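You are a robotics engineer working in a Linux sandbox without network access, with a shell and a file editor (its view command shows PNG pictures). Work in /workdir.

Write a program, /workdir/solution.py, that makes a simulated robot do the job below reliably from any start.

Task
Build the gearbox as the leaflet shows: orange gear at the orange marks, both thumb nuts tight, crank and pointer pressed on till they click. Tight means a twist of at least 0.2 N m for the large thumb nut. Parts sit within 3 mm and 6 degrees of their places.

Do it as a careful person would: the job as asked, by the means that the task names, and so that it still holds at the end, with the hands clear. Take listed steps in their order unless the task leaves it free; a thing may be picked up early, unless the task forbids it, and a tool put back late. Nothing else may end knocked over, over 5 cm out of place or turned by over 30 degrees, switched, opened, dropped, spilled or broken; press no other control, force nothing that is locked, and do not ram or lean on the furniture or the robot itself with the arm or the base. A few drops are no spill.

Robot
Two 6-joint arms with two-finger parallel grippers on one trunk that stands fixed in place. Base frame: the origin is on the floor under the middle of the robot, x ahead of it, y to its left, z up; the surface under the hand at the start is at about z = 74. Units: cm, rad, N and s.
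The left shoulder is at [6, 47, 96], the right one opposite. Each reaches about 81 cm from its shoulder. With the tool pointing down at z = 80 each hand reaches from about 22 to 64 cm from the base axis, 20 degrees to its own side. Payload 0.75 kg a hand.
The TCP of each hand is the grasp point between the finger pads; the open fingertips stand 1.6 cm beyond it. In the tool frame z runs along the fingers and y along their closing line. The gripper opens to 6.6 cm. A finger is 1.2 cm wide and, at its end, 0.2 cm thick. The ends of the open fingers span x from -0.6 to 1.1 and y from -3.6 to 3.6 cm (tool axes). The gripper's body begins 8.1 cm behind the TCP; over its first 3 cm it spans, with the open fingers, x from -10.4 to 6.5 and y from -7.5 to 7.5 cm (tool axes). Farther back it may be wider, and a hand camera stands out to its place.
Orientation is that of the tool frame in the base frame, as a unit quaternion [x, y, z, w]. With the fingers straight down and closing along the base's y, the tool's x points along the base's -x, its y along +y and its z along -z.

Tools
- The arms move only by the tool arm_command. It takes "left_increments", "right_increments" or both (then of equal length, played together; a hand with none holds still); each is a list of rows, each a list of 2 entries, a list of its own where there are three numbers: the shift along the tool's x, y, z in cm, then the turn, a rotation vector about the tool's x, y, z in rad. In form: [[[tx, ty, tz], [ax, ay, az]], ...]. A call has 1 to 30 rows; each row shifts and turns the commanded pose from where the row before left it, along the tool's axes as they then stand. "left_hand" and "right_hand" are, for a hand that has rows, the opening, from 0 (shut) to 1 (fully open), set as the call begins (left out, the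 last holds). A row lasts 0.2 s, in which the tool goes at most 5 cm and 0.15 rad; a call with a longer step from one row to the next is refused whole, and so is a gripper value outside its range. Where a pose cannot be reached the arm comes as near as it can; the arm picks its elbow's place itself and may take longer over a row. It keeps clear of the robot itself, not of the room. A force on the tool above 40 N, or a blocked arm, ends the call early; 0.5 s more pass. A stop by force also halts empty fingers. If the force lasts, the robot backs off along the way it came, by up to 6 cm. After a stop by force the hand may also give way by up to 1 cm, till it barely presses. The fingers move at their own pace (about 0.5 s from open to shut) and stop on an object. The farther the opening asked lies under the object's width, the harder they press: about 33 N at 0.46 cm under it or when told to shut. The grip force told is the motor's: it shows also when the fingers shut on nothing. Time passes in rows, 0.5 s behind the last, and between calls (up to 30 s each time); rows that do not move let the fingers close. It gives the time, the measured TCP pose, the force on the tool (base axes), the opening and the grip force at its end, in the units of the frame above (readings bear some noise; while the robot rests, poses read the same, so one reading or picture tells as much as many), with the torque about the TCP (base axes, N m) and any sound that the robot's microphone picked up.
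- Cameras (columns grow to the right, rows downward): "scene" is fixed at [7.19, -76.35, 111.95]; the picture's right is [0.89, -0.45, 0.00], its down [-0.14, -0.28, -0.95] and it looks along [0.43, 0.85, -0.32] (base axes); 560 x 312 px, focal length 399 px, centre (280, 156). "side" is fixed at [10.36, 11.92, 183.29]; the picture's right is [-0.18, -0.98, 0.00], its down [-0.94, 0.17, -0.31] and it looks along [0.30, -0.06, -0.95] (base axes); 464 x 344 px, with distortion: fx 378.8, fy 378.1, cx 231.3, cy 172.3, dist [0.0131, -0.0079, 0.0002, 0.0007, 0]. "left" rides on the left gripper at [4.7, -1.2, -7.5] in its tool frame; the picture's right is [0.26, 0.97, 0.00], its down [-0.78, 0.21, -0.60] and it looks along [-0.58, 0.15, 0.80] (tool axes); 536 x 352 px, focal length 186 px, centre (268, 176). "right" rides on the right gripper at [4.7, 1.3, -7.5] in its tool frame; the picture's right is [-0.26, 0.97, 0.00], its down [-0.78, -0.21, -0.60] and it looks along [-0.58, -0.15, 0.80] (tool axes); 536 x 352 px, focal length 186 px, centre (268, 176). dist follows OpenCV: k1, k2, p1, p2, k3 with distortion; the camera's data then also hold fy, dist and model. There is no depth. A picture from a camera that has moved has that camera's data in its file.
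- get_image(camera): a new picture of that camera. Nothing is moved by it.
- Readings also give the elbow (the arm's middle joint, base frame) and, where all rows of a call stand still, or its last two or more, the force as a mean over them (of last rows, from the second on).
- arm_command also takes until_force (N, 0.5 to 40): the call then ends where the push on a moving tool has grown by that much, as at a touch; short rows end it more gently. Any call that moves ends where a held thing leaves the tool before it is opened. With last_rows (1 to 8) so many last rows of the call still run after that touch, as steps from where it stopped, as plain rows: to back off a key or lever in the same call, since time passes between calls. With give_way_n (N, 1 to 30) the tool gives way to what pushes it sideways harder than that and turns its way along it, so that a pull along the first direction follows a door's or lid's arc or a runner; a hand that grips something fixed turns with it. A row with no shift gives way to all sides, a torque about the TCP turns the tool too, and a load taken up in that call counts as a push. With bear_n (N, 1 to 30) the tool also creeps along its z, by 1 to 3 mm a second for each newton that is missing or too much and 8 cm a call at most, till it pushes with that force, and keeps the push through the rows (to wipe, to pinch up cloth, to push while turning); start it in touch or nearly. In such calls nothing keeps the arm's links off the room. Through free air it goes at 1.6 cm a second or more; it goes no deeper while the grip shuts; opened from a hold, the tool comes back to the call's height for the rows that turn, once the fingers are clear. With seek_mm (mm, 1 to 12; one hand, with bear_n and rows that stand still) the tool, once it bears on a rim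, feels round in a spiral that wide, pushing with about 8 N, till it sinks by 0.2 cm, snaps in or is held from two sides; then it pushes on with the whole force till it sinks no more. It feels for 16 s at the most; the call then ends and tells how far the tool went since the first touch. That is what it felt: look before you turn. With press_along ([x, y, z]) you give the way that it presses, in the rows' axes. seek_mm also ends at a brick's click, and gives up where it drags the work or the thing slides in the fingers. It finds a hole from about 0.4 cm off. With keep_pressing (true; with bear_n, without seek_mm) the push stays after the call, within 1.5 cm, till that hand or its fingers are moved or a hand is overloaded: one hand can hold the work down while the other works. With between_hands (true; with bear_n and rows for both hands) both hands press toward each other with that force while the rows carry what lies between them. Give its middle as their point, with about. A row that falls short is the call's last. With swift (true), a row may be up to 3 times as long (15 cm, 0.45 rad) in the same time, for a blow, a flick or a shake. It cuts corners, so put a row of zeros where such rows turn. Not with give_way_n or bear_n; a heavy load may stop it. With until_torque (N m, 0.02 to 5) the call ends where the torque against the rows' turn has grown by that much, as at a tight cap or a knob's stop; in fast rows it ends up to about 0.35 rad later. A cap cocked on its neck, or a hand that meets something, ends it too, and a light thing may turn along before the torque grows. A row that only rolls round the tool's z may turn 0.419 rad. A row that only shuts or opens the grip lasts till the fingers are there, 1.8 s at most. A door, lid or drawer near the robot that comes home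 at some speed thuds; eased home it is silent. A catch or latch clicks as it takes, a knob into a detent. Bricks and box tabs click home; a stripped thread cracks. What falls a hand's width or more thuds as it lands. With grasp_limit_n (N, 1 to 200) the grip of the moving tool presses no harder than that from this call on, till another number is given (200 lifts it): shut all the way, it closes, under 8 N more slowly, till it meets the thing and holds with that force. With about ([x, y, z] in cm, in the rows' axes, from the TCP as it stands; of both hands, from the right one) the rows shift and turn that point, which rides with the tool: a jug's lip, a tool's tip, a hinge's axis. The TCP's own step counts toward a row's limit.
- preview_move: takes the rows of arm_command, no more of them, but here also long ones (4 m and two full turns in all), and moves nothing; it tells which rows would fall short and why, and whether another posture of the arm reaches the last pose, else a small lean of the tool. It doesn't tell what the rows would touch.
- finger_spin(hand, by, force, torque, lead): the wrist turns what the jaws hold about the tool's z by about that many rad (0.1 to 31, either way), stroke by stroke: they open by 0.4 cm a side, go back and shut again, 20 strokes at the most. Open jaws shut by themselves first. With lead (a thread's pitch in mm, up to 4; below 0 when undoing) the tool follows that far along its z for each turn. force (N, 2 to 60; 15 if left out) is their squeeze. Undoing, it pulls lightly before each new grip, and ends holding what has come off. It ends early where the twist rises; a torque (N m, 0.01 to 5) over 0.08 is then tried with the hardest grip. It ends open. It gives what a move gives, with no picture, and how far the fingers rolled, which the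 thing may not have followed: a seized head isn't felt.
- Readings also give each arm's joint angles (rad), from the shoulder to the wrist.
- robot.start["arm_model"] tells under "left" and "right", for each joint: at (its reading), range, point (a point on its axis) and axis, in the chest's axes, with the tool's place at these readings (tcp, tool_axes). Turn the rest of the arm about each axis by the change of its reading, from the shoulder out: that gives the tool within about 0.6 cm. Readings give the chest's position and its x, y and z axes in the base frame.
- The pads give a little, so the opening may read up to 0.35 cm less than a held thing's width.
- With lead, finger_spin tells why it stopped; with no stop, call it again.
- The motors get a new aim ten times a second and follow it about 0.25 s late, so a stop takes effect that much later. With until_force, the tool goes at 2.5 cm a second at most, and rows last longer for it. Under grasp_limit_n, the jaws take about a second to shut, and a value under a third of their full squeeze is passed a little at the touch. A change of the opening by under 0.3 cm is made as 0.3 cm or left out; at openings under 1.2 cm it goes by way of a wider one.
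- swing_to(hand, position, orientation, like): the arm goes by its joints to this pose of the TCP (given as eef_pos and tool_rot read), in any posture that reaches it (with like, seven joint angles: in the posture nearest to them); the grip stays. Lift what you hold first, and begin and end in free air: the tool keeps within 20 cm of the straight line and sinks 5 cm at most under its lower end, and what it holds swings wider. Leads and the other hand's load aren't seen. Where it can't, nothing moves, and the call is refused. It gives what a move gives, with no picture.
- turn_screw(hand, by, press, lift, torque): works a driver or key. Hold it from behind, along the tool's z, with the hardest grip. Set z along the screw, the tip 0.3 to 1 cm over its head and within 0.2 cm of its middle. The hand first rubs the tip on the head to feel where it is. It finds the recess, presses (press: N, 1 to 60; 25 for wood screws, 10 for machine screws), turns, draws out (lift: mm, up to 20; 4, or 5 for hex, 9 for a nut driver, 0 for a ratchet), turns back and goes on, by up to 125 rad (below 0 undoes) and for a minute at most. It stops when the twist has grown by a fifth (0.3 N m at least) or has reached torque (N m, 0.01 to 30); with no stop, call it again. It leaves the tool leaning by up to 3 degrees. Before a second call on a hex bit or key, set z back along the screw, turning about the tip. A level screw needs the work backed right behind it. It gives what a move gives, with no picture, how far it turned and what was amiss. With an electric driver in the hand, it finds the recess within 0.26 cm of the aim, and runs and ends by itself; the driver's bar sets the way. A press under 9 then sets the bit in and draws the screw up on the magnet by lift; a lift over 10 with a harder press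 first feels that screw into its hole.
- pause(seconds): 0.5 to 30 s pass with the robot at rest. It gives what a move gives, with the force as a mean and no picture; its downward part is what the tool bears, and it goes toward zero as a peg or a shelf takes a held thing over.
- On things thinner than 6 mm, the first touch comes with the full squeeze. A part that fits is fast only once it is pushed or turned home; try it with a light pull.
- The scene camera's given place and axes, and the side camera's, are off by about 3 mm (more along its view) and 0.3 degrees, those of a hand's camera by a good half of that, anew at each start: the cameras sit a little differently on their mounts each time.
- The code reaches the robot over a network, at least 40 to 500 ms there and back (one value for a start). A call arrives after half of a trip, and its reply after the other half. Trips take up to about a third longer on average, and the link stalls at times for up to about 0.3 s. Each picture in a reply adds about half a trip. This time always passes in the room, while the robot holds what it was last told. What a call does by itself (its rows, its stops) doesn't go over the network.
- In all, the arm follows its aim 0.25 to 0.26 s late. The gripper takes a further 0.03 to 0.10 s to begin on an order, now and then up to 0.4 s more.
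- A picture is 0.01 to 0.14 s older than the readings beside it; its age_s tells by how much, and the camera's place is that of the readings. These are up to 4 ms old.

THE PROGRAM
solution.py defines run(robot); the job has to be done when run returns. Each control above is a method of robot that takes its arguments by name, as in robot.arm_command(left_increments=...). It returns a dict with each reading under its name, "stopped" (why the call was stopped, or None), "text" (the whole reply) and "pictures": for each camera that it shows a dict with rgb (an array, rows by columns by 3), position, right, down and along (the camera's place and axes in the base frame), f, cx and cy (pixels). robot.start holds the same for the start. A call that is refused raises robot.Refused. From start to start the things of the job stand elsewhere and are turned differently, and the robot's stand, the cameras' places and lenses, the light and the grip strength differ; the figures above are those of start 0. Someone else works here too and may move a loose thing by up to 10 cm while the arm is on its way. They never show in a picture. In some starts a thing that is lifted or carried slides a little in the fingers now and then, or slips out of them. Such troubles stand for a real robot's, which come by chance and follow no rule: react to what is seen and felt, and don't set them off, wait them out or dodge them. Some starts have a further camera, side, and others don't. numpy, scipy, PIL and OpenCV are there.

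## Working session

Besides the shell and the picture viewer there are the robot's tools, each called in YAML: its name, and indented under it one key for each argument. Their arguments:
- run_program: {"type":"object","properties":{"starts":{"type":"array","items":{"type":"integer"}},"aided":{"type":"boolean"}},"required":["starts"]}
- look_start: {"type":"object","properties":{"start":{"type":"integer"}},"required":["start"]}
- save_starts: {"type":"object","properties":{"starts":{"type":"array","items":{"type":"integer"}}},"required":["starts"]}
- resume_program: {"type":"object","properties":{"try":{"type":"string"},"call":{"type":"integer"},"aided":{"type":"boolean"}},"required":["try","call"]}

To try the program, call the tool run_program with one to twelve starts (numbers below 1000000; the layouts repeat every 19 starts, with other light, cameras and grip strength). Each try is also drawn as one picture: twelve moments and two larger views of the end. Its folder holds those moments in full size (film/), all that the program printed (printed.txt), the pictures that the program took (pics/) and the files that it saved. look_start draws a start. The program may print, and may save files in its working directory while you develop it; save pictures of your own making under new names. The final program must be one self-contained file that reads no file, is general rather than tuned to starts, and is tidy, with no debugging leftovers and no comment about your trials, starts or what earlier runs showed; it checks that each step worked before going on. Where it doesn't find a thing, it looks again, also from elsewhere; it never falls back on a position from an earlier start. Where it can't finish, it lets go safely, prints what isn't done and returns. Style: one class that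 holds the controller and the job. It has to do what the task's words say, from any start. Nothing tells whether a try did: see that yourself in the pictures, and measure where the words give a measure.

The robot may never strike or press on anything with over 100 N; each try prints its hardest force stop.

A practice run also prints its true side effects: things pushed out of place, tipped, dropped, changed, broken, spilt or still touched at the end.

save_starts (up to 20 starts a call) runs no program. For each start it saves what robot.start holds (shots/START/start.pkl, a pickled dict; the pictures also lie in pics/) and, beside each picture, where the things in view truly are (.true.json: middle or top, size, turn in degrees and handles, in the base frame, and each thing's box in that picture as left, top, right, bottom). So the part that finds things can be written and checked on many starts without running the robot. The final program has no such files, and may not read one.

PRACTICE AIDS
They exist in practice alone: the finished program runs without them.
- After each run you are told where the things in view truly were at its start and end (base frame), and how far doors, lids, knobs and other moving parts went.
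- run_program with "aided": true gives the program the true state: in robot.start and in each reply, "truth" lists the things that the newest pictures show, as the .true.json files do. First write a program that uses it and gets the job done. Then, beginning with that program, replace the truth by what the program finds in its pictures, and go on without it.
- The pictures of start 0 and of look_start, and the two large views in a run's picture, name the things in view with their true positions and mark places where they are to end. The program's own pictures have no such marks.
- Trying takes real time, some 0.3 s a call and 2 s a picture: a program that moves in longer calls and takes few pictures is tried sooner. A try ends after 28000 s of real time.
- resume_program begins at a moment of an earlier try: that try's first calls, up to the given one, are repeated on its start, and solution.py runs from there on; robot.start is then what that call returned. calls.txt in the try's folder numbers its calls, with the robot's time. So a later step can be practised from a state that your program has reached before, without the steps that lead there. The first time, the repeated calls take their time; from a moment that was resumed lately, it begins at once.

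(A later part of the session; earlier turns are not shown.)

```bash
cd /workdir && cat src/d_motion.py src/e_find.py
```

```text
    # ------------------------------------------------------------ moving

    def call(self, tool, **arguments):
        self.reply = getattr(self.robot, tool)(**arguments)
        for hand in self.hands:
            self.read(hand, self.reply)
        return self.reply

    def sync(self, hand):
        """Sets the commanded pose outright, in free air, so that it is known again."""
        try:
            reply = self.call('swing_to', hand=hand.name, position=hand.command[:3, 3].tolist(),
                              orientation=Rotation.from_matrix(hand.command[:3, :3]).as_quat().tolist(),
                              like=list(self.reply[f'{hand.name}_joint angles']))
            hand.synced = not reply['stopped']
        except self.robot.Refused:
            hand.synced = False

    def send(self, hand, poses, opening=None, **options):
        """Plays the poses as the hand's commands, one row each. True if the call ran to its end."""
        rows = []
        for pose in poses:
            step = inverse(hand.command) @ pose
            vector = turn_vector(step[:3, :3])
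            count = int(max(np.linalg.norm(step[:3, 3]) / 4.8, np.linalg.norm(vector) / .145)) + 1
            rows += [[(turn(-vector * k / count) @ step[:3, 3] / count).tolist(), (vector / count).tolist()]
                     for k in range(count)]
            hand.command = pose
        if opening is not None:
            options[f'{hand.name}_hand'] = min(1., opening / WIDEST)
        hand.parked = False
        for first in range(0, len(rows), 30):
            reply = self.call('arm_command', **{f'{hand.name}_increments': rows[first:first + 30]}, **options)
            if reply['stopped'] or 'out of reach' in reply['text']:
                hand.command, hand.synced = links(hand.shoulder, hand.joints)[0], False
                return False
        return True

    def follow(self, hand, path, opening=None, push=NO_PUSH, free=False, **options):
        """Leads the joints along true joint angles, each command ahead by its joint's sag and friction.

        The fingertips' push (N) changes to the new one on the way.
        From moves through free air, what the model of the joints misses is learnt.
        """
        path = np.array(path) - hand.error[:6] - hand.error[6:]
        mark, way, poses = hand.joints - sag(hand.shoulder, hand.joints, hand.push), np.zeros(6), []
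        for row, q in enumerate(path):
            bend = sag(hand.shoulder, q, hand.push + (push - hand.push) * (row + 1) / len(path))
            aim = q - bend
            moved = np.abs(aim - mark) > 7e-4
            way[moved], mark[moved] = np.sign(aim - mark)[moved], aim[moved]
            poses.append(links(hand.shoulder, aim - hand.bias + way * (FRICTION + LOAD_FRICTION * np.abs(bend)))[0])
        done = self.send(hand, poses, opening, **options)
        if done and free and hand.synced and not hand.push.any():
            hand.bias += .06 * np.clip(hand.joints - path[-1], -.005, .005) * np.abs(way)
        hand.push = push * done
        return done

    def lean(self, hand, push, rows=4):
        """Changes the fingertips' push where they are."""
        return self.follow(hand, [hand.joints + hand.error[:6] + hand.error[6:]] * rows, push=push)

    def line(self, hand, start, goal, speed, about=np.zeros(3)):
        """Joint angles, one set a row, that take a point on the tool straight from one pose to another."""
        vector = turn_vector(goal[:3, :3] @ start[:3, :3].T)
        first, last = apply(start, about), apply(goal, about)
        count = int(max(np.linalg.norm(last - first), 18 * np.linalg.norm(vector)) / (.2 * speed) * 1.3) + 2
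        poses = []
        for share in np.sin(np.arange(1, count + 1) / count * np.pi / 2):
            rot = turn(vector * share) @ start[:3, :3]
            poses.append(frame(first + share * (last - first) - rot @ about, rot))
        return list(joints_for(hand.shoulder, np.array(poses), STRETCH + .6)[0])

    def move(self, hand, goal, speed=5., **options):
        return self.follow(hand, self.line(hand, self.pose_of(hand), goal, speed), **options)

    def rise(self, hand, height, speed=4.):
        return self.move(hand, shifted(self.pose_of(hand), height * UP), speed)

    def set_jaws(self, hand, opening, **options):
        self.send(hand, [hand.command], opening, **options)

    def clear_pose(self, hand, pose):
        """The pose, raised over all that stands on the table and drawn back from the leaflet."""
        points = np.vstack([FINGERTIP] + [part.points for part in HAND_BODY[:3]])
        if hand.held:
            points = np.vstack([points, apply(hand.held.pose, hand.held.shape.points)])
        floor = TABLE + (15. if self.crank.fitted else 12.8)
        pose = shifted(pose, UP * max(0, floor - apply(pose, points)[:, 2].min()))
        if self.leaflet is not None:
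            along, up, out = apply(inverse(self.leaflet) @ pose, points).T
            beside = np.maximum(np.abs(along) - LEAFLET[0] / 2 - 2, 0) + np.maximum(up - LEAFLET[1] - 2, 0)
            pose = shifted(pose, self.leaflet[:3, 2] * max(0, (3 - 2 * beside - out).max()))
        return pose

    def travel(self, hand, goal, opening=None):
        """Goes up, across and down to the goal, with the other arm out of the way."""
        for other in self.hands:
            if other is not hand and not other.parked and abs(goal[1, 3]) < 40:
                self.park(other)
        start = self.pose_of(hand)
        top, end = self.clear_pose(hand, start), self.clear_pose(hand, goal)
        path = self.line(hand, start, shifted(start, UP * (top[2, 3] - start[2, 3])), 12.) if top[2, 3] > start[2, 3] + .1 else []
        if not hand.synced:
            if path and not self.follow(hand, path):
                return False
            path = []
            self.sync(hand)
        first, last = (joints_for(hand.shoulder, pose, STRETCH)[0] for pose in (top, end))
        count = int(np.max(np.abs(last - first) / [.06, .07, .09, .11, .11, .13]) * 1.2) + 2
        for share in np.arange(1, count + 1) / count:
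            pose = links(hand.shoulder, first + (last - first) * (share - .4 * np.sin(2 * np.pi * share) / np.pi))[0]
            path.append(joints_for(hand.shoulder, self.clear_pose(hand, pose), STRETCH)[0])
        return self.follow(hand, path + self.line(hand, end, goal, 10.), opening, free=True)

    def park(self, hand):
        side = np.sign(hand.shoulder[1])
        hand.parked = self.travel(hand, frame([hand.shoulder[0] + 24, side * 44, TABLE + 24], leaning(-.15 * side, 0)))

    def viewing(self, hand, target, distance, heading=0., tilt=0.):
        """A tool pose that has the target in the clear part of the picture, from a heading beside the arm's own."""
        x, y = (target - hand.shoulder)[:2]
        for lean in np.arange(tilt, 1., .05):
            rot = leaning(math.atan2(y, x) + heading, lean)
            sight = rot @ hand.camera.pose[:3, :3] @ [0, -.4, .92]
            pose = frame(target - distance * sight - rot @ hand.camera.pose[:3, 3], rot)
            if joints_for(hand.shoulder, pose)[1] < STRETCH - 1:
                break
        return pose

    # ------------------------------------------------------------ finding

    def ground(self, view, pixel, level):
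        """Where a pixel's ray meets a level."""
        camera = view.camera
        ray = camera[:3, :3] @ np.r_[(pixel - view.centre) / view.f, 1]
        return camera[:3, 3] + ray * (level - camera[2, 3]) / min(ray[2], -1e-3)

    def known_pixels(self, view, without=None):
        """For each pixel the number of the colour that known parts should give it."""
        out = np.zeros(view.free.shape, np.uint8)
        for part in self.in_view(view, 70.):
            if without is None or without is not part and without is not part.parent:
                drawn = paint(view, part.shape.looks, inverse(view.camera) @ self.pose_of(part), out.shape)
                out[drawn > 0] = drawn[drawn > 0]
        return out

    def could_lie_at(self, place):
        before = self.leaflet is None or apply(inverse(self.leaflet), place)[2] > 0 or abs(apply(inverse(self.leaflet), place)[0]) > 30
        return before and (AREA[0] < place[:2]).all() and (place[:2] < AREA[1]).all()

    def prepare(self, view, kind):
        """Notes which pixels can tell about a kind of part, and which show something that it may lie on."""
        known = self.known_pixels(view, self.base if kind is self.base.shape else None)
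        view.usable = (view.free > 0) & ~grown(known == COLOURS.index(kind.colour), 3)
        for colour in {'yellow', 'green', 'blue', 'orange', 'white' if kind is self.base.shape else 'blue'}:
            if all(part.shows != colour for part in kind.looks):
                view.usable &= ~view.masks[colour][0]
        view.floor = view.masks['wood'][0] | view.masks['pale'][0] | grown(known, 2)

    def blobs(self, view, kind):
        """Windows on the patches of a part's colour that no known part accounts for."""
        camera, usable, ground = view.camera, view.usable, view.floor
        for mask in view.masks[kind.colour]:
            mask = mask & usable
            joined = cv2.morphologyEx(mask.astype(np.uint8), cv2.MORPH_CLOSE if kind.colour == 'seal' else cv2.MORPH_OPEN, np.ones((2, 2)))
            count, labels, boxes, middles = cv2.connectedComponentsWithStats(joined)
            for label in np.flatnonzero(boxes[1:, 4] > 25) + 1:
                place = self.ground(view, middles[label], kind.level + .7)
                seen = apply(inverse(camera), place)
                size = 2 * kind.radius * view.f / seen[2]
                if np.linalg.norm(seen) > 50 or not .28 < boxes[label, 2:4].max() / size < 2.4 or not self.could_lie_at(place):
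                    continue
                blob = grown(labels == label, 1) & mask
                around = grown(blob, 6) & ~grown(blob, 3) & (view.free > 0)
                if ground[around].sum() < .6 * around.sum():
                    continue
                width = min(1.1 * boxes[label, 2:4].max() + size, 700)
                zoom, corner = 90 / width, middles[label] - width / 2
                warp = np.c_[zoom * np.eye(2), (.5 - corner) * zoom - .5]
                cut = lambda picture: cv2.warpAffine(picture.astype(np.float32), warp, (90, 90))
                others = {COLOURS.index(part.shows): cut(view.masks[part.shows][0]) for part in kind.looks
                          if part.shows not in (None, kind.colour)}
                yield Record(corner=corner, zoom=zoom, mask=cut(blob), usable=cut(usable) > .5, others=others, place=place)

    def likeness(self, view, kind, blob, to_camera):
        """How well a part at a pose covers a blob, the share of it that is in sight, and that share's pixels."""
        drawn = paint(view, kind.looks, to_camera, blob.mask.shape, blob.corner, blob.zoom)
        own = drawn == COLOURS.index(kind.colour)
        seen = own & blob.usable
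        both = blob.mask[seen].sum()
        value = both / (seen.sum() + blob.mask.sum() - both)
        for number, mask in blob.others.items():
            patch = (drawn == number) & blob.usable
            value *= .7 + .3 * mask[patch].sum() / (patch.sum() + 2)
        return value, seen.sum() / (own.sum() + 1), seen

    def match(self, view, kind, blob):
        """The poses in which a part looks like a blob: its ways to lie, and another pose if that is clearly better."""
        to_camera = inverse(view.camera)
        spot_of = lambda mask: self.ground(view, (middle_of(mask) + .5) / blob.zoom - .5 + blob.corner, kind.level + .7)
        goal, trials = spot_of(blob.mask > .3), []
        for number, rest in enumerate(kind.rests):
            count = 1 if abs(rest[2, 2]) > .99 and not kind.symmetry else 24 // (kind.symmetry or 1)
            for step in range(count):
                pose = self.resting(kind, about_z(step * np.pi / 12) @ rest, blob.place, kind.level)
                for _ in range(3):
                    value, _, seen = self.likeness(view, kind, blob, to_camera @ pose)
                    trials.append((value, number, pose))
                    if not seen.any():
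                        break
                    pose = shifted(pose, goal - spot_of(seen))
        trials.sort(key=lambda trial: trial[0])
        starts = {number: pose for value, number, pose in trials if value > max(.35, trials[-1][0] - .25)}

        def score(pose):
            lowest = apply(pose, kind.points)[:, 2].min() - TABLE
            return self.likeness(view, kind, blob, to_camera @ pose)[0] - .3 * max(0, -lowest) - .03 * max(0, lowest - kind.level + TABLE - .3)

        ray = (blob.place - view.camera[:3, 3]) / np.linalg.norm(blob.place - view.camera[:3, 3])
        ways = [*.12 * math.sqrt(kind.radius) * np.eye(3)[:2]] + [ray] * (kind is not self.base.shape)
        slides = [lambda pose, size, way=way: shifted(pose, size * way) for way in ways]
        turns = [lambda pose, size, axis=axis: turned(pose, size * axis, apply(pose, kind.centre)) for axis in .2 * np.eye(3)]
        found = [(*climb(score, pose, slides + turns[2:]), number) for number, pose in starts.items()]
        if found and kind is not self.base.shape:
            found += [(*climb(score, pose, slides + turns), None) for value, pose, _ in found if value < .85]
        return [Record(value=value - (.1 if number is None else .04 * (number > 0)), pose=pose, rests=number is not None, view=view)
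                for value, pose, number in found if value > .58 and self.likeness(view, kind, blob, to_camera @ pose)[1] > .6]

    def agreement(self, view, kind, pose):
        """How well a picture shows a part at about this pose, from 0 to 1; None if that place isn't in sight."""
        to_camera = inverse(view.camera) @ pose
        centre = apply(to_camera, kind.centre)
        if centre[2] < 5 or np.linalg.norm(centre) > 55:
            return None
        slack, (height, width) = int(.7 * view.f / centre[2]) + 2, view.free.shape
        pixels = project(view, apply(to_camera, kind.points))
        low, high = np.floor(pixels.min(0)).astype(int) - 4, np.ceil(pixels.max(0)).astype(int) + 5
        if (high < 0).any() or (low > (width, height)).any() or (high - low).max() > 600:
            return None
        own = paint(view, kind.looks, to_camera, tuple(high - low)[::-1], low) == COLOURS.index(kind.colour)
        around = grown(own, 3) & ~grown(own, 1)
        cut = lambda mask: cv2.warpAffine(mask.astype(np.float32), np.c_[np.eye(2), slack - low], tuple(high - low + 2 * slack))
        count = lambda mask, within: cv2.matchTemplate(cut(mask), within.astype(np.float32), cv2.TM_CCORR)
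        seen = count(view.usable, own)
        if seen[slack, slack] < max(20, .6 * own.sum()):
            return None
        return max((count(mask & view.usable, own) / (np.maximum(seen, .5 * own.sum()) + count(mask & view.usable, around))).max()
                   for mask in view.masks[kind.colour])

    def recognise(self, views, kind):
        """The places where the pictures agree that a part of this kind lies that isn't known, the likeliest first."""
        for view in views:
            self.prepare(view, kind)
        found = [one for view in views for blob in self.blobs(view, kind) for one in self.match(view, kind, blob)]
        for one in found:
            centre = apply(one.pose, kind.centre)
            rays = [(view.camera[:3, 3] - centre) / np.linalg.norm(view.camera[:3, 3] - centre) for view in [one.view, *views]]
            votes = [(self.agreement(view, kind, one.pose), ray @ rays[0] < .95) for view, ray in zip(views, rays[1:])]
            one.centre, one.sure = centre, any(apart and (vote or 0) > .6 for vote, apart in votes)
            one.value += sum(vote - .5 for vote, _ in votes if vote is not None)
        found.sort(key=lambda one: -one.value)
        return [one for k, one in enumerate(found) if one.value > .7
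                and all(np.linalg.norm((one.centre - other.centre)[:2]) > max(1.5, .8 * kind.radius) for other in found[:k])]

    def sight(self, view, part, pose):
        """Takes a recognised pose as a rough measurement, and fits the outline from there."""
        ray = (pose - self.pose_of(view.hand.camera))[:3, 3]
        self.pin(part, view.hand.camera, pose, [.15, .15, 1., .1, .1, .05], aligning(UP, ray / np.linalg.norm(ray)))
        self.correct(view, [part], 5)

    def discover(self, views):
        """Looks in the pictures for the parts whose places aren't known."""
        for kind in {id(part.shape): part.shape for part in self.parts if part.pose is None}.values():
            missing = [part for part in self.parts if part.shape is kind and part.pose is None]
            for part, found in zip(missing, self.recognise(views, kind)):
                tilt = .04 if found.rests else .15
                self.assume(part, found.pose, [.5, .5, .4 if found.rests else 1., tilt, tilt, .15])
                part.sure = found.sure

    def map_table(self, view):
        """Notes for each square centimetre of the table that is in sight whether it shows wood or something pale."""
        seen = apply(inverse(view.camera), GRID)
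        near = np.flatnonzero((seen[:, 2] > 5) & (np.linalg.norm(seen, axis=1) < 55))
        pixels = np.round(project(view, seen[near])).astype(int)
        inside = (pixels >= 0).all(1) & (pixels < view.free.shape[::-1]).all(1)
        near, (u, v) = near[inside], pixels[inside].T
        clear = (view.free[v, u] > 0) & ~grown(self.known_pixels(view), 3)[v, u]
        near, u, v = near[clear], u[clear], v[clear]
        self.wood[near] += .5 * (2. * view.masks['wood'][0][v, u] - 1 - self.wood[near])
        self.paper[near] += .5 * (view.masks['pale'][0][v, u] - self.paper[near])

    def on_table(self, values, points):
        """What a map of the table holds at these points."""
        cells = np.clip(np.round(points[..., :2] - AREA[0]).astype(int), 0, AREA[1] - AREA[0] - 1)
        return values.reshape(AREA[1] - AREA[0])[cells[..., 0], cells[..., 1]]

    def find_leaflet(self):
        """Finds the leaflet's lower edge, behind the base, with wood before it and paper behind it."""
        along = np.arange(-20, 21, 2.)
        strips = [np.array([(x, y) for x in depths for y in ys]) for depths, ys in (
            ((-2, -1), along), ((1, 2), along), ((1, 2, 3), (-24, -23, 23, 24)))]
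        places = self.pose_of(self.base)[:2, 3] + np.mgrid[10:34:.5, -18:18].reshape(2, -1).T
        best = 0.
        for heading in np.radians(np.arange(-40, 41, 2)):
            before, behind, beside = (places[:, None] + strip @ about_z(heading)[:2, :2].T for strip in strips)
            scores = self.on_table(self.wood, before).mean(1) + self.on_table(self.paper - self.wood, behind).mean(1) / 2
            scores += .3 * self.on_table(self.wood, beside).mean(1)
            if scores.max() > best:
                best, place, yaw = scores.max(), places[scores.argmax()], heading
        if best > .9:
            self.leaflet = frame([*place, TABLE], about_z(yaw) @ about_y(LEAFLET_LEAN) @ np.array([[0, 0, -1], [-1, 0, 0], [0, 1, 0]]))
        return best
```

```bash
cd /workdir && cat src/f_plan.py src/g_hand.py tools/hooks.py tools/off.py tools/t_find.py tools/sv.py tools/build.py tools/ov.py
```

```text
    # ------------------------------------------------------------ planning

    def obstacles(self, without=None):
        found = [apply(self.pose_of(part), part.shape.cloud) for part in self.parts
                 if part.pose is not None and part is not without and not any(part is hand.held for hand in self.hands)]
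        if self.leaflet is not None:
            sheet = np.mgrid[-LEAFLET[0] / 2 - 1:LEAFLET[0] / 2 + 1.1:2, 0:LEAFLET[1] + 1.5:2, 1:2].reshape(3, -1).T
            found.append(apply(self.leaflet, sheet))
        return np.vstack(found)

    def posture_cost(self, hand, poses):
        """How awkward tool poses, and those just above them, are for an arm; infinite out of reach."""
        cost = 3 * np.arccos(np.clip(-poses[..., 2, 2], -1, 1)) ** 2
        for lift in (0, 2.5):
            q, distance = joints_for(hand.shoulder - lift * UP, poses)
            _, lean, _, roll, pitch, twist = np.moveaxis(q, -1, 0)
            fine = (24 < distance) & (distance < STRETCH) & (.32 < pitch) & (pitch < 2.05) & (np.abs(roll) < 2.5)
            fine &= (np.abs(twist) < 2.85) & (lean < 1.15)
            cost = cost + np.where(fine, .06 * np.maximum(distance - 56, 0) ** 2 + .06 * twist ** 2 + .15 * roll ** 2
                                   + 3 * np.maximum(.65 - pitch, 0) ** 2, np.inf)
        corners = np.vstack([part.points for part in HAND_BODY[:3]])
        lowest = (poses[..., 2, :3] @ corners.T).min(-1) + poses[..., 2, 3]
        return np.where(lowest > TABLE + .5, cost, np.inf)

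    def contact_cost(self, pose, opening, points):
        """How near the hand comes to the table and to the points; infinite if it touches."""
        points = apply(inverse(pose), points[np.linalg.norm(points - pose[:3, 3], axis=1) < 24])
        fingers = finger(-1, opening) + finger(1, opening)
        cost = 0.
        for part in fingers + HAND_BODY:
            fine = part is fingers[0] or part is fingers[3]
            gap = apply(pose, part.points)[:, 2].min() - TABLE + .3 * fine
            if len(points):
                gap = min(gap, depth_in(part, points).min())
            gap = gap * 4 + .3 if fine else gap
            if gap < .5:
                return np.inf
            cost += max(0, 2 - gap) ** 2
        return cost

    def best_pose(self, costs, poses, opening, points):
        """The whole cost and the number of the best of the tool poses, whose postures cost so much."""
        best = np.inf, None
        for number in np.argsort(costs):
            if costs[number] >= best[0]:
                break
            cost = costs[number] + self.contact_cost(poses[number], opening, points)
            if cost < best[0]:
                best = cost, number
        return best

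    def alike(self, part, pose):
        """The poses in which a part lies just as in this one."""
        count = part.shape.symmetry or 24
        return np.array([spun(pose, 2 * np.pi * k / count) for k in range(count)])

    def resting(self, kind, rot, spot, level=TABLE):
        return frame(np.r_[spot[:2] - (rot @ kind.centre)[:2], level - (kind.points @ rot[2]).min()], rot)

    def stopovers(self, part):
        """Poses in which the part could be set down on the bare table to be gripped anew."""
        others = self.obstacles(part)[:, :2]
        found = []
        for spot in self.spots:
            for rest in part.shape.stable:
                headings = 1 if rest[2, 2] > .99 and not part.shape.symmetry else 12
                for heading in 2 * np.pi * np.arange(headings) / headings:
                    pose = self.resting(part.shape, about_z(heading) @ rest, spot)
                    own = apply(pose, part.shape.cloud[::5])[:, :2]
                    near = others[np.linalg.norm(others - spot, axis=1) < part.shape.radius + 3]
                    if self.on_bare_table(own) and (not len(near) or np.linalg.norm(own[:, None] - near, axis=2).min() > 2.5):
                        found.append(self.alike(part, pose))
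        return found

    def plan(self, part, targets, hands=None):
        """The first grip on the cheapest way to one of the targets, straight or by way of the table."""
        options = [(hand, grip) for hand in hands or self.hands for grip in part.shape.grips]
        places = [self.alike(part, self.pose_of(part)), np.array(targets)]
        points = self.obstacles(part)
        postures, exact, cost = {}, {}, np.zeros((len(options), 0))
        for more in (False, True):
            places += self.stopovers(part) if more else []
            for place in range(cost.shape[1], len(places)):
                for hand in hands or self.hands:
                    mine = [k for k, option in enumerate(options) if option[0] is hand]
                    tools = places[place][None] @ np.array([options[k][1].frame for k in mine])[:, None]
                    postures.update({(k, place): row for k, row in zip(mine, self.posture_cost(hand, tools))})
                cost = np.c_[cost, [postures[k, place].min() + options[k][1].cost / 2 for k in range(len(options))]]
            while True:
                total, way = cheapest_way(cost, part.shape.regrip)
                unsure = [edge for edge in way if edge not in exact]
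                if not unsure:
                    break
                for k, place in unsure:
                    grip = options[k][1]
                    value, exact[k, place] = self.best_pose(postures[k, place], places[place] @ grip.frame, grip.width + .9, points)
                    cost[k, place] = value + grip.cost / 2
            if total < part.shape.regrip + .5:
                break
        if not way:
            return None
        (k, _), (_, place) = way[:2]
        hand, grip = options[k]
        return Record(cost=total, hand=hand, grip=grip, take=places[0][exact[k, 0]] @ grip.frame, final=place == 1,
                      target=places[place][exact[k, place]], put=places[place][exact[k, place]] @ grip.frame)

    # ------------------------------------------------------------ handling

    def may_slide(self, hand, amount=1.):
        """Allows for the held part having slid and swivelled between the fingertips."""
        self.loosen(hand.held, amount * np.array([.06, .02, .06, .008, .035, .015]), FINGERTIP - .5 * UP)

    def steer(self, hand, goal, point, tolerance, tries=4, looks=True):
        """Moves until a point that rides on the tool is within a tolerance (x, y, z) of where goal() has it."""
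        for _ in range(tries):
            self.move(hand, goal(), 4., free=True)
            if looks:
                self.look(hand)
            if np.linalg.norm((apply(goal(), point) - apply(self.pose_of(hand), point)) / tolerance) < 1:
                return True
        return False

    def grasp_pose(self, part, plan):
        like = plan.take[:3, :3] if part.shape.symmetry == 0 else None
        poses = [tool_for(pose, inverse(plan.grip.frame), like) for pose in self.alike(part, self.pose_of(part))[:2]]
        return max(poses[:max(1, part.shape.symmetry)], key=lambda pose: np.trace(pose[:3, :3].T @ plan.take[:3, :3]))

    def take(self, part, plan):
        hand = plan.hand
        above = lambda height: lambda: shifted(self.grasp_pose(part, plan), height * UP)
        self.travel(hand, above(4)(), plan.grip.width + 1.1)
        self.look(hand)
        self.steer(hand, above(1.3), FINGERTIP, [.25, .25, .5])
        self.steer(hand, above(0), FINGERTIP, [.13, .13, .09], looks=False)
        self.look(hand)
        if np.linalg.norm((above(0)() - self.pose_of(hand))[:3, 3] / [.17, .17, .12]) > 1:
            self.steer(hand, above(0), FINGERTIP, [.13, .13, .09], looks=False)
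        self.set_jaws(hand, 0)
        hand.held = part
        self.attach(part, hand, [.04, .12, .04, .015, .02, .02])
        self.rise(hand, 2.5, 3.)
        self.may_slide(hand)
        self.look(hand)

    def carrying_pose(self, hand, target, like):
        return tool_for(target, hand.held.pose, like if hand.held.shape.symmetry == 0 else None)

    def height_over(self, part, target):
        return (self.pose_of(part) - target)[2, 3]

    def hover(self, plan, target, height, tolerance=.08, tries=4):
        hand = plan.hand
        goal = lambda: self.carrying_pose(hand, shifted(target(), height * UP), plan.put[:3, :3])
        return self.steer(hand, goal, hand.held.pose[:3, 3], [tolerance, tolerance, .2], tries)

    def lower(self, plan, target, height, stride=.45, pushes=(0, 1.5, 3), twist=0.):
        """Lowers the held part to a height over the target, pushing a little where it sticks. False if it stays stuck."""
        hand, stalls = plan.hand, 0
        for _ in range(16):
            gap = self.height_over(hand.held, target())
            if gap < height + .06 or stalls == len(pushes):
                break
            step = min(gap - height + .06, stride)
            like = about_z(twist * (stalls > 0) * (-1) ** stalls) @ plan.put[:3, :3]
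            self.move(hand, self.carrying_pose(hand, shifted(target(), (gap - step) * UP), like), max(1.5, 2 * stride),
                      push=-pushes[stalls] * UP)
            stalls = stalls + 1 if gap - self.height_over(hand.held, target()) < .45 * step else 0
        return self.height_over(hand.held, target()) < height + .06

    def let_go(self, hand, parent, sigmas, about=None):
        part = hand.held
        self.set_jaws(hand, hand.opening + .9)
        hand.held = None
        self.attach(part, parent, np.zeros(6))
        self.loosen(part, sigmas, about)

    def press(self, hand, like, point, spread, force):
        """Presses straight down on a point with both fingertips, one on each side of it."""
        corner = FINGERTIP + [.49 * np.clip(-8 * like[2, 0], -1, 1), 0, 0]
        above = lambda height: lambda: frame(point() + height * UP - like @ corner, like)
        self.move(hand, above(.6)(), 4., opening=spread, free=True)
        self.steer(hand, above(.25), corner, [.12, .12, .2], looks=False)
        self.move(hand, above(-.1)(), 1.5)
        self.follow(hand, self.line(hand, self.pose_of(hand), above(-.15)(), 1.)[-1:] * 4, push=-force * UP)
        level = apply(self.pose_of(hand), corner)[2]
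        self.follow(hand, [joints_for(hand.shoulder, self.pose_of(hand))[0]] * 2, push=-force / 4 * UP)
        self.rise(hand, 2.)
        return level
from off import *
import os
KEYS=('time','stopped')
class Dev(GearboxBuilder):
    def __init__(s,robot):
        super().__init__(robot); s.ncall=0; s.npic=0; s.truth={}; s.moves=[]; s.t0=time.time(); s.open_log(); s.keep(robot.start)
    def open_log(s): s.f=open('log.txt','a'); os.makedirs('ov',exist_ok=True)
    def log(s,*a): print(f'[{s.ncall} {s.reply["time"]:.0f}s]',*a,file=s.f,flush=True)
    def keep(s,r):
        if r.get('truth'): s.truth=r['truth']
    def call(s,tool,**k):
        r=super().call(tool,**k); s.ncall+=1; s.keep(r)
        extra={a:b for a,b in r.items() if not any(a.startswith(p) for p in('left_','right_','chest','left joints','right joints')) and a not in('time','text','pictures','truth','stopped','stops so far') and len(a)<36}
        if r['stopped'] or extra or 'out of reach' in r['text'] or tool not in('arm_command','swing_to'): s.log('  !!',tool,r['stopped'],extra,'OUT OF REACH'*('out of reach' in r['text']))
        return r
    def follow(s,hand,path,opening=None,**o):
        e=hand.error[:6]+hand.error[6:]; r=super().follow(hand,path,opening,**o)
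        goal=links(hand.shoulder,np.array(path[-1])-e)[0]; at=links(hand.shoulder,hand.joints)[0]
        extra=''
        if hand.held and s.base.pose is not None:
            B=inverse(s.pose_of(s.base))@s.pose_of(hand.held); extra=f'part {B[:3,3].round(2)} {B[:2,2].round(2)}'
        s.log(f'  move {hand.name[0]} n={len(path)} err',((at-goal)[:3,3]*10).round(1),'F',hand.force.round(0),'push',np.linalg.norm(o.get('push',0)),extra)
        return r
    def photograph(s,hand):
        real=s.robot.get_image
        def spy(**k): r=real(**k); s.keep(r); s.raw=r['pictures'][hand.name]; return r
        class P: get_image=staticmethod(spy)
        rb=s.robot; s.robot=P
        try: v=super().photograph(hand)
        finally: s.robot=rb
        s.ncall+=1; s.npic+=1; return v
    def look(s,hand):
        v=super().look(hand); cv2.imwrite(f'ov/{s.ncall:04d}.jpg',overlay(s,v),[1,88])
        s.log(f'  look {hand.name[0]}',' '.join(f'{t.name[:4]}:{t.support:.1f}' for t in s.in_view(v,32) if t.support is not None and (t.support<.75 or t is hand.held)))
        return v
    def other(s,cam,tag=''):
        r=s.robot.get_image(camera=cam); s.ncall+=1; s.keep(r); P=r['pictures'][cam]; cv2.imwrite(f'ov/{s.ncall:04d}_{cam}.jpg',P['rgb'][...,::-1],[1,92]); return P
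    def true_of(s,part):
        name=[n for n,L in groups(s).items() if any(p is part for p in L)]
        T=[t for t in s.truth if name and t['name']==name[0]]
        if not T: return None
        c=apply(s.pose_of(part),part.shape.centre); t=min(T,key=lambda t:np.linalg.norm(c-t['centre']))
        return t
    def tell(s,part,tag=''):
        t=s.true_of(part); P=s.pose_of(part); B=inverse(s.pose_of(s.base))@P
        s.log(tag,part.name,'in base',B[:3,3].round(2),'axis',B[:2,2].round(3),'| est',apply(P,part.shape.centre).round(2),'| true',t and (t['centre'],t['tilt'],t['foot_top_z']))
    def save(s,name):
        d={k:v for k,v in s.__dict__.items() if k not in('robot','f')}; pickle.dump(d,open(f'{name}.pkl','wb')); s.log('SAVED',name)
    @classmethod
    def load(c,robot,path):
        s=c.__new__(c); s.__dict__.update(pickle.load(open(path,'rb'))); s.robot=robot; s.open_log(); return s
import sys,time,pickle,glob; sys.path.insert(0,'/workdir/tools')
import build; gb=build.module(); from gb import *
from sheet import sheet
import dev
np.set_printoptions(precision=3,suppress=True,linewidth=200)
def tpose(t,shape):
    z=t['foot_top_z'][0]; return frame([*t['centre'][:2],z],about_z(np.radians(t['yaw'])))
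def groups(b): return {'gearbox base':[b.base],'red-sealed bearing':b.bearings,'pillar sleeve':b.sleeves,'bearing bridge':[b.bridge],**{g.name+' shaft':[g] for g in b.gears}}
def from_truth(b,T,sig=(.3,.3,.05,.005,.005,.03)):
    for name,L in groups(b).items():
        for th,t in zip(L,[t for t in T if t['name']==name]):
            if t['tilt']<5: b.assume(th,tpose(t,th.shape),sig if th is not b.base else (.05,.05,.01,.001,.001,.006))
def overlay(b,view,things=None,scale=2,crop=None):
    im=cv2.resize((255*np.clip(view.rgb[...,::-1]/255,0,1)**.8).astype(np.uint8),None,fx=scale,fy=scale,interpolation=cv2.INTER_CUBIC)
    seen=b.in_view(view); tc=inverse(b.pose_of(view.hand.camera))
    for t in things or seen:
        s=b.visible_outline(view,t,seen)
        if not len(s.points): continue
        px=project(view,apply(tc@b.pose_of(t),s.points)); col=(255,255,0) if t.support is None else (0,255,0) if t.support>.6 else (0,0,255)
        if 'green' in t.name and col[0]==col[2]==0: col=(255,0,255)
        for p in px: cv2.circle(im,tuple(np.round((p+.5)*scale*8-4).astype(int)),5,col,-1,cv2.LINE_AA,3)
    return im if crop is None else im[crop[1]*scale:crop[3]*scale,crop[0]*scale:crop[2]*scale]
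class Fake:
    def __init__(s,start): s.start=start
    def get_image(s,camera): return {'pictures':{camera:s.pic}}
from sv import *
def true_err(b,T,part):
    name=[n for n,L in groups(b).items() if any(p is part for p in L)]
    c=apply(b.pose_of(part),part.shape.centre)
    if not name: return f'{c.round(1)} t{np.degrees(tilt_of(part.pose)):.0f}'
    t=min([t for t in T if t['name']==name[0]],key=lambda t:np.linalg.norm(c-t['centre'])); e=c-t['centre']
    if part is b.base: e[2]=0
    dt=np.degrees(tilt_of(part.pose))-t['tilt']
    return f'{np.linalg.norm(e):.1f}'+(f'/t{dt:.0f}' if abs(dt)>4 else '')
for n in map(int,sys.argv[1:]):
    d,rb,b=survey(n); T=d['start']['truth']; ims=[]; t0=time.time()
    for s in d['shots'][:2]: b.fit_mount(shot(b,rb,s))
    S=d['shots']; cal=set()
    for k in (8,4,9,5,7):
        v=shot(b,rb,S[k])
        if v.hand.name not in cal:
            f=b.recognise([v],b.base.shape)
            if not f: continue
            if b.base.pose is None: b.assume(b.base,f[0].pose,[4,4,.01,.001,.001,.3])
            b.sight(v,b.base,f[0].pose)
        if b.base.pose is not None: cal.add(v.hand.name); b.correct(v,[b.base]); b.map_table(v)
    if b.base.pose is None: print(n,'NO BASE'); continue
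    print(n,'cal',cal,'leaflet',round(b.find_leaflet(),2),b.leaflet is not None and (b.leaflet[:2,3]-b.base.pose[:2,3]).round(1))
    V=[]
    for k in (8,4,9,5,7,6,2,3,0,1):
        v=shot(b,rb,S[k]); b.correct(v,b.in_view(v,32.)); b.map_table(v); V.append(v)
    b.discover(V)
    for k in (8,4,9,5,7,6,2,3,0,1):
        v=shot(b,rb,S[k])
        im=overlay(b,v,scale=1)
        if b.leaflet is not None:
            px=project(v,apply(inverse(b.pose_of(v.hand.camera))@b.leaflet,[[-21,10,0],[-21,0,0],[21,0,0],[21,10,0]])); cv2.polylines(im,[np.clip(px,-5000,5000).astype(np.int32)],False,(255,0,255))
        ims.append(im)
    print('   ',f'{time.time()-t0:.1f}s',' '.join(f"{p.name[:4]}{'' if p.sure else '?'}:{true_err(b,T,p) if p.pose is not None else 'MISSING'}" for p in b.parts))
    cv2.imwrite(f'/workdir/view/f{n}.png',sheet(ims[:8],2,1.2))
from off import *
def survey(n):
    d=pickle.load(open(f'/workdir/runs/009_start{n}/survey.pkl','rb')); rb=Fake(d['start']); b=GearboxBuilder(rb); return d,rb,b
def shot(b,rb,s):
    for h in b.hands: b.read(h,s['reply'])
    rb.pic=s['pic']; return b.photograph([h for h in b.hands if h.name==s['hand']][0])
import glob,sys
def source(): return ''.join(open(f).read() for f in sorted(glob.glob('/workdir/src/[a-z]_*.py')))
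def module():
    import types
    m=types.ModuleType('gb'); sys.modules['gb']=m; s=source(); open('/tmp/gb.py','w').write(s); exec(compile(s,'/tmp/gb.py','exec'),m.__dict__); return m
import sys,cv2,glob,numpy as np
from sheet import sheet
run=glob.glob(f'/workdir/runs/{sys.argv[1]}*')[0]; a=sys.argv[2:]
crop=(236,60,836,460); cols=2; sc=1
while not a[0].isdigit():
    o=a.pop(0)
    if o=='full': crop=None; sc=.6
    elif o=='small': cols=3; sc=.7
    elif o.startswith('c='): crop=tuple(map(int,o[2:].split(',')))
    elif o.startswith('s='): sc=float(o[2:])
    elif o.startswith('n='): cols=int(o[2:])
ims=[cv2.imread(glob.glob(f'{run}/ov/{int(n):04d}*.jpg')[0]) for n in a]
if crop: ims=[i[crop[1]:crop[3],crop[0]:crop[2]] for i in ims]
cv2.imwrite('/workdir/view/a.png',sheet(ims,cols,sc,a))
```

```bash
cd /workdir && cat tools/exp_all.py solution.py tools/dev.py; ls runs shots; ls shots/0 shots/0/pics
```

```text
import sys; sys.path.insert(0,'/workdir/tools')
from hooks import *
def run(robot):
    b=Dev(robot); T=list(robot.start['truth']); from_truth(b,T); L,R=b.hands
    for h in b.hands: b.park(h); b.fit_mount(b.photograph(h))
    for h in (L,R):
        for dh in (0,.7*np.sign(h.shoulder[1])): b.travel(h,b.viewing(h,b.pose_of(b.base)[:3,3],20.,dh,0)); b.look(h)
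    seat=lambda x,z: (lambda: b.pose_of(b.base)@frame([x,0,z]))
    def fetch(part,target,first):
        plan=b.plan(part,b.alike(part,shifted(target(),.2*UP)))
        if plan is None: b.log('NO PLAN',part.name); return
        h=plan.hand; b.log('PLAN',part.name,h.name,'cost',round(plan.cost,2),'tilt',np.degrees(plan.grip.tilt).round())
        b.take(part,plan); b.log('in hand',(plan.grip.frame@part.pose)[:3,3],(plan.grip.frame@part.pose)[:2,2],h.opening)
        if part is b.bridge:
            turn_=inverse(target())@plan.target; plan.to=lambda: target()@frame(rot=turn_[:3,:3])
        else: plan.to=target
        b.travel(h,b.carrying_pose(h,shifted(plan.to(),(first+1.5)*UP),plan.put[:3,:3])); b.may_slide(h); b.look(h)
        b.hover(plan,plan.to,first+.35); b.tell(part,'ABOVE')
        return plan
    free=list(b.bearings)
    def bearing(x,z,upper=None):
        part=min(free,key=lambda t:np.linalg.norm((t.pose if t.pose is not None else frame())[:2,3]-[30,0])); free[:]=[t for t in free if t is not part]
        target=seat(x,z)
        if upper:
            top=upper.shape.points[:,2].max(); over=lambda: frame(np.r_[apply(b.pose_of(upper),[0,0,top])[:2],target()[2,3]])
            first=1+top-z; plan=fetch(part,over,first)
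            if not plan: return
            b.log('THREAD',b.lower(plan,over,first-.35)); b.may_slide(plan.hand); b.loosen(upper,[.02,.02,.02,.01,.01,.05]); b.look(plan.hand)
        else: plan=fetch(part,target,.45)
        if not plan: return
        h=plan.hand; b.log('LOWER',b.lower(plan,target,.18)); b.may_slide(h); b.look(h); b.tell(part,'DOWN')
        b.let_go(h,b.base,[.08,.08,.15,.08,.08,0]); b.rise(h,1.2); b.look(h); b.tell(part,'LEFT')
        lv=b.press(h,plan.put[:3,:3],lambda: apply(target(),[0,0,.8]),1.6,12.); b.loosen(part,[.04,.04,.1,.08,.08,0]); b.look(h); b.tell(part,f'PRESSED {lv-target()[2,3]:.2f}')
        if upper: b.tell(upper)
    for x in POCKETS: bearing(x,1.7)
    b.save('bearings')
    for x,g in zip(POCKETS,b.gears):
        plan=fetch(g,seat(x,1.),1.55)
        if not plan: continue
        h=plan.hand; b.log('ENTER',b.lower(plan,plan.to,1.1)); b.may_slide(h); b.look(h); b.tell(g,'ENTER')
        b.log('LOWER',b.lower(plan,plan.to,.1,twist=.12)); b.may_slide(h); b.look(h); b.tell(g,'DOWN')
        b.let_go(h,b.base,[.05,.05,.2,.03,.03,.1]); b.rise(h,2.5); b.look(h); b.tell(g,'LEFT')
    b.save('gears')
    for x,g in zip(STUDS,b.sleeves):
        plan=fetch(g,seat(x,DECK),STUD_TOP-DECK)
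        if not plan: continue
        h=plan.hand; b.log('ENTER',b.lower(plan,plan.to,STUD_TOP-DECK-.8)); b.log('LOWER',b.lower(plan,plan.to,.1,2.))
        b.let_go(h,b.base,np.zeros(6)); b.assume(g,frame([x,0,DECK]),[.03,.03,.01,.003,.003,0],b.base); b.rise(h,4); b.look(h); b.tell(g,'LEFT')
    for g in b.gears: b.tell(g)
    b.save('sleeves')
    g=b.bridge; plan=fetch(g,seat(0,7.15),3.2)
    if plan:
        h=plan.hand
        for z in (2.9,2.3,1.3,.1):
            b.log('LOWER',z,b.lower(plan,plan.to,z)); b.may_slide(h)
            for t in b.gears: b.loosen(t,[.02,.02,.02,.01,.01,.05])
            b.look(h); b.tell(g,'DOWN')
        b.let_go(h,b.base,[.05,.05,.2,.02,.02,.01]); b.rise(h,4); b.look(h); b.tell(g,'LEFT')
        for t in b.gears: b.tell(t)
        b.save('bridge')
        for x,t in zip(POCKETS,b.gears): bearing(x,7.7,t)
        b.save('upper')
    for h in b.hands: b.park(h)
    print('real',time.time()-b.t0)
import sys; sys.path.insert(0,'/workdir/tools')
from hooks import *
def run(robot):
    b=Dev(robot); T=list(robot.start['truth']); from_truth(b,T); L,R=b.hands
    for h in b.hands: b.park(h); b.fit_mount(b.photograph(h))
    for h in (R,):
        for dh in (0,.7*np.sign(h.shoulder[1])): b.travel(h,b.viewing(h,b.pose_of(b.base)[:3,3],20.,dh,0)); b.look(h)
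    b.bearings[0].shape.grips=grips([(0,0,.5)],2.6)
    seat=lambda x,z: (lambda: b.pose_of(b.base)@frame([x,0,z]))
    free=list(b.bearings)
    for x in POCKETS[::-1]:
        part=min(free,key=lambda t:np.linalg.norm(t.pose[:2,3]-[6,-47])); free[:]=[t for t in free if t is not part]
        target=seat(x,1.65); plan=b.plan(part,b.alike(part,shifted(target(),.2*UP)),[R]); h=R
        b.log('PLAN',part.name,h.name,'cost',round(plan.cost,2),'tilt',np.degrees(plan.grip.tilt).round())
        b.take(part,plan); b.log('in hand',(plan.grip.frame@part.pose)[:3,3],(plan.grip.frame@part.pose)[:2,2],h.opening)
        if h.opening<2: h.held=None; part.pose=None; continue
        b.travel(h,b.carrying_pose(h,shifted(target(),2*UP),plan.put[:3,:3])); b.may_slide(h); b.loosen(b.base,[.1,.1,0,0,0,.01]); b.look(h)
        b.hover(plan,target,.8,.12,3)
        def tell(tag):
            b.loosen(b.base,[.03,.03,0,0,0,.003]); b.look(h); t=b.true_of(part); B=[u for u in b.truth if u['name']=='gearbox base'][0]
            b.tell(part,f"{tag} relyaw {t['yaw']-B['yaw']} base {B['centre'][:2]}")
        b.log('LOWER',b.lower(plan,target,.05,pushes=(0,2))); b.may_slide(h); tell('DOWN')
        for a in (7,14,21,28,14,0,-14):
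            if b.height_over(part,target())<.08: break
            b.move(h,b.carrying_pose(h,shifted(target(),(b.height_over(part,target())-.1)*UP),about_z(np.radians(a))@plan.put[:3,:3]),6.,push=-2*UP); b.may_slide(h,.5); tell(f'TW{a}')
        b.lean(h,NO_PUSH,2); b.let_go(h,b.base,[.05,.05,.1,.05,.05,0]); b.rise(h,1.5); tell('LEFT')
    b.save('bearings')
import numpy as np, time, os, pickle, cv2
from scipy.spatial.transform import Rotation as Rot
np.set_printoptions(precision=3,suppress=True,linewidth=200)
DOWN=np.array([[-1.,0,0],[0,1,0],[0,0,-1]])
def rv(v): return Rot.from_rotvec(v).as_matrix()
def lg(R): return Rot.from_matrix(R).as_rotvec()
def tool(yaw,tilt=0,roll=0):
    "yaw: heading in which the fingers lean; tilt: lean from straight down"
    return rv([0,0,np.radians(yaw)])@rv([0,-np.radians(tilt),0])@DOWN@rv([np.radians(roll),0,0])
SH={'left':np.array([6,47.]),'right':np.array([6,-47.])}
def radial(h,p):
    d=np.asarray(p)[:2]-SH[h]; return np.degrees(np.arctan2(d[1],d[0]))
class Dev:
    def __init__(s,robot):
        s.r=robot; s.last=robot.start; s.n=0; s.log=[]
        s.cmd={h:s.pose(h) for h in('left','right')}
    def pose(s,h): return np.array(s.last[h+'_eef_pos']),Rot.from_quat(s.last[h+'_tool_rot']).as_matrix()
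    def rows(s,h,p,R,v=4.,w=.13,n=None):
        p0,R0=s.cmd[h]; p=np.asarray(p,float); d=lg(R0.T@R)
        n=n or max(1,int(np.ceil(max(np.linalg.norm(p-p0)/v,np.linalg.norm(d)/w))))
        out=[]
        for k in range(n):
            Rk=R0@rv(d*k/n); out.append([(Rk.T@(p-p0)/n).tolist(),(d/n).tolist()])
        s.cmd[h]=(p,R); return out
    def send(s,h,rows,**kw):
        for i in range(0,len(rows),30):
            s.last=s.r.arm_command(**{h+'_increments':rows[i:i+30]},**kw)
            if s.last['stopped']: print('STOP',s.last['stopped']); break
        return s.last
    def go(s,h,p,R=None,v=4.,w=.13,hold=1,grip=None,**kw):
        R=s.cmd[h][1] if R is None else R
        if grip is not None: kw[h+'_hand']=grip
        return s.send(h,s.rows(h,p,R,v,w)+[[[0,0,0],[0,0,0]]]*hold,**kw)
    def err(s,h):
        p,R=s.pose(h); return p-s.cmd[h][0],np.degrees(lg(R@s.cmd[h][1].T))
    def show(s,h,tag=''):
        e=s.err(h); print(tag,'t',s.last['time'],'p',s.pose(h)[0],'err',e[0],e[1],'F',s.last[h+'_wrist_force'],'open',s.last[h+'_opening'])
    def pic(s,c,tag=''):
        r=s.r.get_image(camera=c); P=r['pictures'][c]; s.n+=1
        rec=dict(P,cam=c,tag=tag,read={k:v for k,v in s.last.items() if k not in('pictures','text','truth','arm_model')},truth=r.get('truth'),cmd=dict(s.cmd))
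        pickle.dump(rec,open(f'p{s.n:03d}_{c}_{tag}.pkl','wb')); return rec

L1=np.hypot(30,6); A1=np.arctan2(6,30); L2=30.; L3=20.
def Rz(a): return rv([0,0,a])
def Ry(a): return rv([0,a,0])
S3={'left':np.array([6,47.,96]),'right':np.array([6,-47.,96])}
def fk(h,q):
    R=Rz(q[0])@Ry(q[1]); p=S3[h]+R@[6,0,30]
    R=R@Ry(q[2]); p=p+R@[0,0,L2]
    R=R@Rz(q[3])@Ry(q[4])@Rz(q[5])
    return p+R@[0,0,L3],R
def ik(h,p,R,near=None):
    w=np.asarray(p)-R[:,2]*L3-S3[h]; r=np.hypot(w[0],w[1]); D=np.hypot(r,w[2])
    c=(D*D-L1*L1-L2*L2)/(2*L1*L2)
    if abs(c)>1: return None
    e=np.arccos(c); a=np.arctan2(r,w[2])-np.arctan2(L2*np.sin(e),L1+L2*c)
    q0=np.arctan2(w[1],w[0]); q1=a-A1; q2=e+A1
    M=(Rz(q0)@Ry(q1+q2)).T@R
    q4=np.arccos(np.clip(M[2,2],-1,1)); q3=np.arctan2(M[1,2],M[0,2]); q5=np.arctan2(M[2,1],-M[2,0])
    return np.array([q0,q1,q2,q3,q4,q5])
def qread(h,r):
    q=np.array(r[h+'_joint angles'])[[0,1,3,4,5,6]]
    return q*([-1,1,1,-1,1,-1] if h=='left' else 1)
def qlike(h,q):
    q=np.array(q)*([-1,1,1,-1,1,-1] if h=='left' else 1); return np.insert(q,2,0).tolist()
def rpose(h,r): return np.array(r[h+'_eef_pos']),Rot.from_quat(r[h+'_tool_rot']).as_matrix()
def _swing(s,h,p,R):
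    q=ik(h,p,R)
    s.last=s.r.swing_to(hand=h,position=list(map(float,p)),orientation=Rot.from_matrix(R).as_quat().tolist(),like=qlike(h,q))
    s.cmd[h]=(np.array(p,float),R); return s.last
Dev.swing=_swing
import glob
def load(run,n):
    return pickle.load(open(glob.glob(f'/workdir/runs/{run:03d}_*/p{n:03d}_*.pkl')[0],'rb'))
def bgr(r): return cv2.cvtColor(r['rgb'] if isinstance(r,dict) else r,cv2.COLOR_RGB2BGR)
def gam(im,g): return (255*(im/255.)**g).astype(np.uint8)
import json
def truth(s):
    T={}
    for f in glob.glob(f'shots/{s}/pics/*.true.json'):
        j=json.load(open(f)); j=j if isinstance(j,list) else [v for v in j.values() if isinstance(v,list)][0]
        for t in j: T[t['name'],tuple(t['centre'])]=t
    return list(T.values())
runs:
002_start0
003_start0
004_start9
005_start9
006_start0
006_start12
006_start3
006_start9
007_start5
007_start9
008_start5
008_start9
009_start19
009_start20
009_start21
009_start22
009_start23
009_start24
009_start25
009_start26
009_start27
009_start28
010_start14
010_start5
011_start14
011_start5
012_start14
013_start13
013_start9

shots:
0
1
10
11
12
13
14
15
16
17
18
2
3
4
5
6
7
8
9
shots/0:
pics
start.pkl

shots/0/pics:
000_left.json
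000_left.png
000_left.true.json
000_right.json
000_right.png
000_right.true.json
000_scene.json
000_scene.png
000_scene.true.json
000_side.json
000_side.png
000_side.true.json
```

View /workdir/start0/pics/000_side.png

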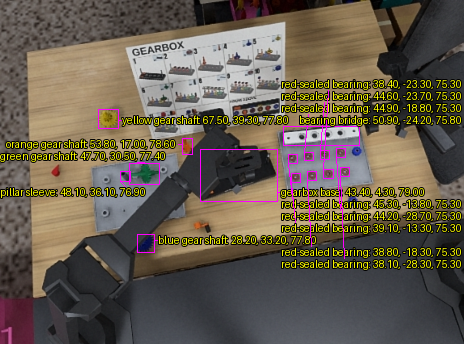

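View /workdir/start0/pics/000_scene.png

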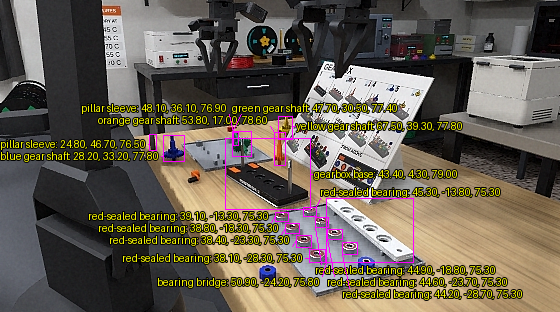

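```bash
cd /workdir && python tools/t_find.py 19 20 21 22 2>&1 | tail -20; ls view
```

```text
19 cal {'left', 'right'} leaflet 1.35 [16.  2.]
    9.1s base?:0.4 bear:0.3 bear:1.4 bear:0.3 bear:0.5 bear:1.3 bear?:0.8 bear?:0.4 bear?:1.0 oran?:0.5/t6 blue?:1.7/t116 yell:0.3 gree:0.6 slee:1.2 slee:91.0/t90 brid:1.2 thum:[ 44.1 -33.7  74.9] t0 thum?:[ 29.4 -28.4  74.6] t0 poin:[54.9 57.7 74.8] t90 cran:[29.8 16.1 75.3] t95
20 cal {'left', 'right'} leaflet 1.44 [17.5 -6. ]
    9.2s base?:0.6 bear:1.7 bear:1.1 bear:1.1 bear:1.3 bear:2.0 bear:0.8 bear:0.9 bear?:0.9 oran:0.8 blue?:0.4 yell?:1.5/t107 gree:0.5 slee:6.8/t87 slee:0.4 brid:1.0/t11 thum:[ 45.7 -35.   74.9] t0 thum?:[ 27.9 -27.2  74.6] t0 poin:[46.2 37.2 74.8] t95 cran:[28.1 13.4 75.1] t99
21 cal {'left', 'right'} leaflet 1.48 [20. -6.]
    8.3s base?:0.5 bear:0.8 bear:0.6 bear:1.1 bear:1.1 bear:1.0 bear:0.8 bear:2.0 bear?:0.8 oran:0.8 blue?:0.4 yell:0.9 gree:0.4/t13 slee:0.9 slee?:0.9/t15 brid:1.7 thum:[ 52.5 -39.   74.9] t0 thum:[ 36.4 -40.2  74.9] t0 poin?:[33.7 44.2 74.7] t180 cran:[32.2  3.7 75.3] t95
22 cal {'left', 'right'} leaflet 1.55 [13.  3.]
    8.6s base?:0.3 bear:1.0 bear:0.6 bear:1.3 bear:1.5 bear:0.9 bear:0.5 bear:0.8 bear:0.5 oran?:0.4 blue?:MISSING yell:0.5 gree:1.5/t56 slee:0.5 slee:1.5/t11 brid:1.5 thum:[ 51.  -33.2  74.6] t0 thum:[61.3 35.5 75.9] t122 poin?:[32.  49.3 75. ] t169 cran:[30.  12.  75.3] t90
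a.png
b.png
f19.png
f20.png
f21.png
f22.png
f23.png
f24.png
f25.png
f26.png
f27.png
f28.png
s0_left.png
s0_right.png
s0_scene.png
s0_side.png
scene0.png
scene1.png
scene2.png
side0.png
side1.png
side2.png
top7.png
top9.png
```

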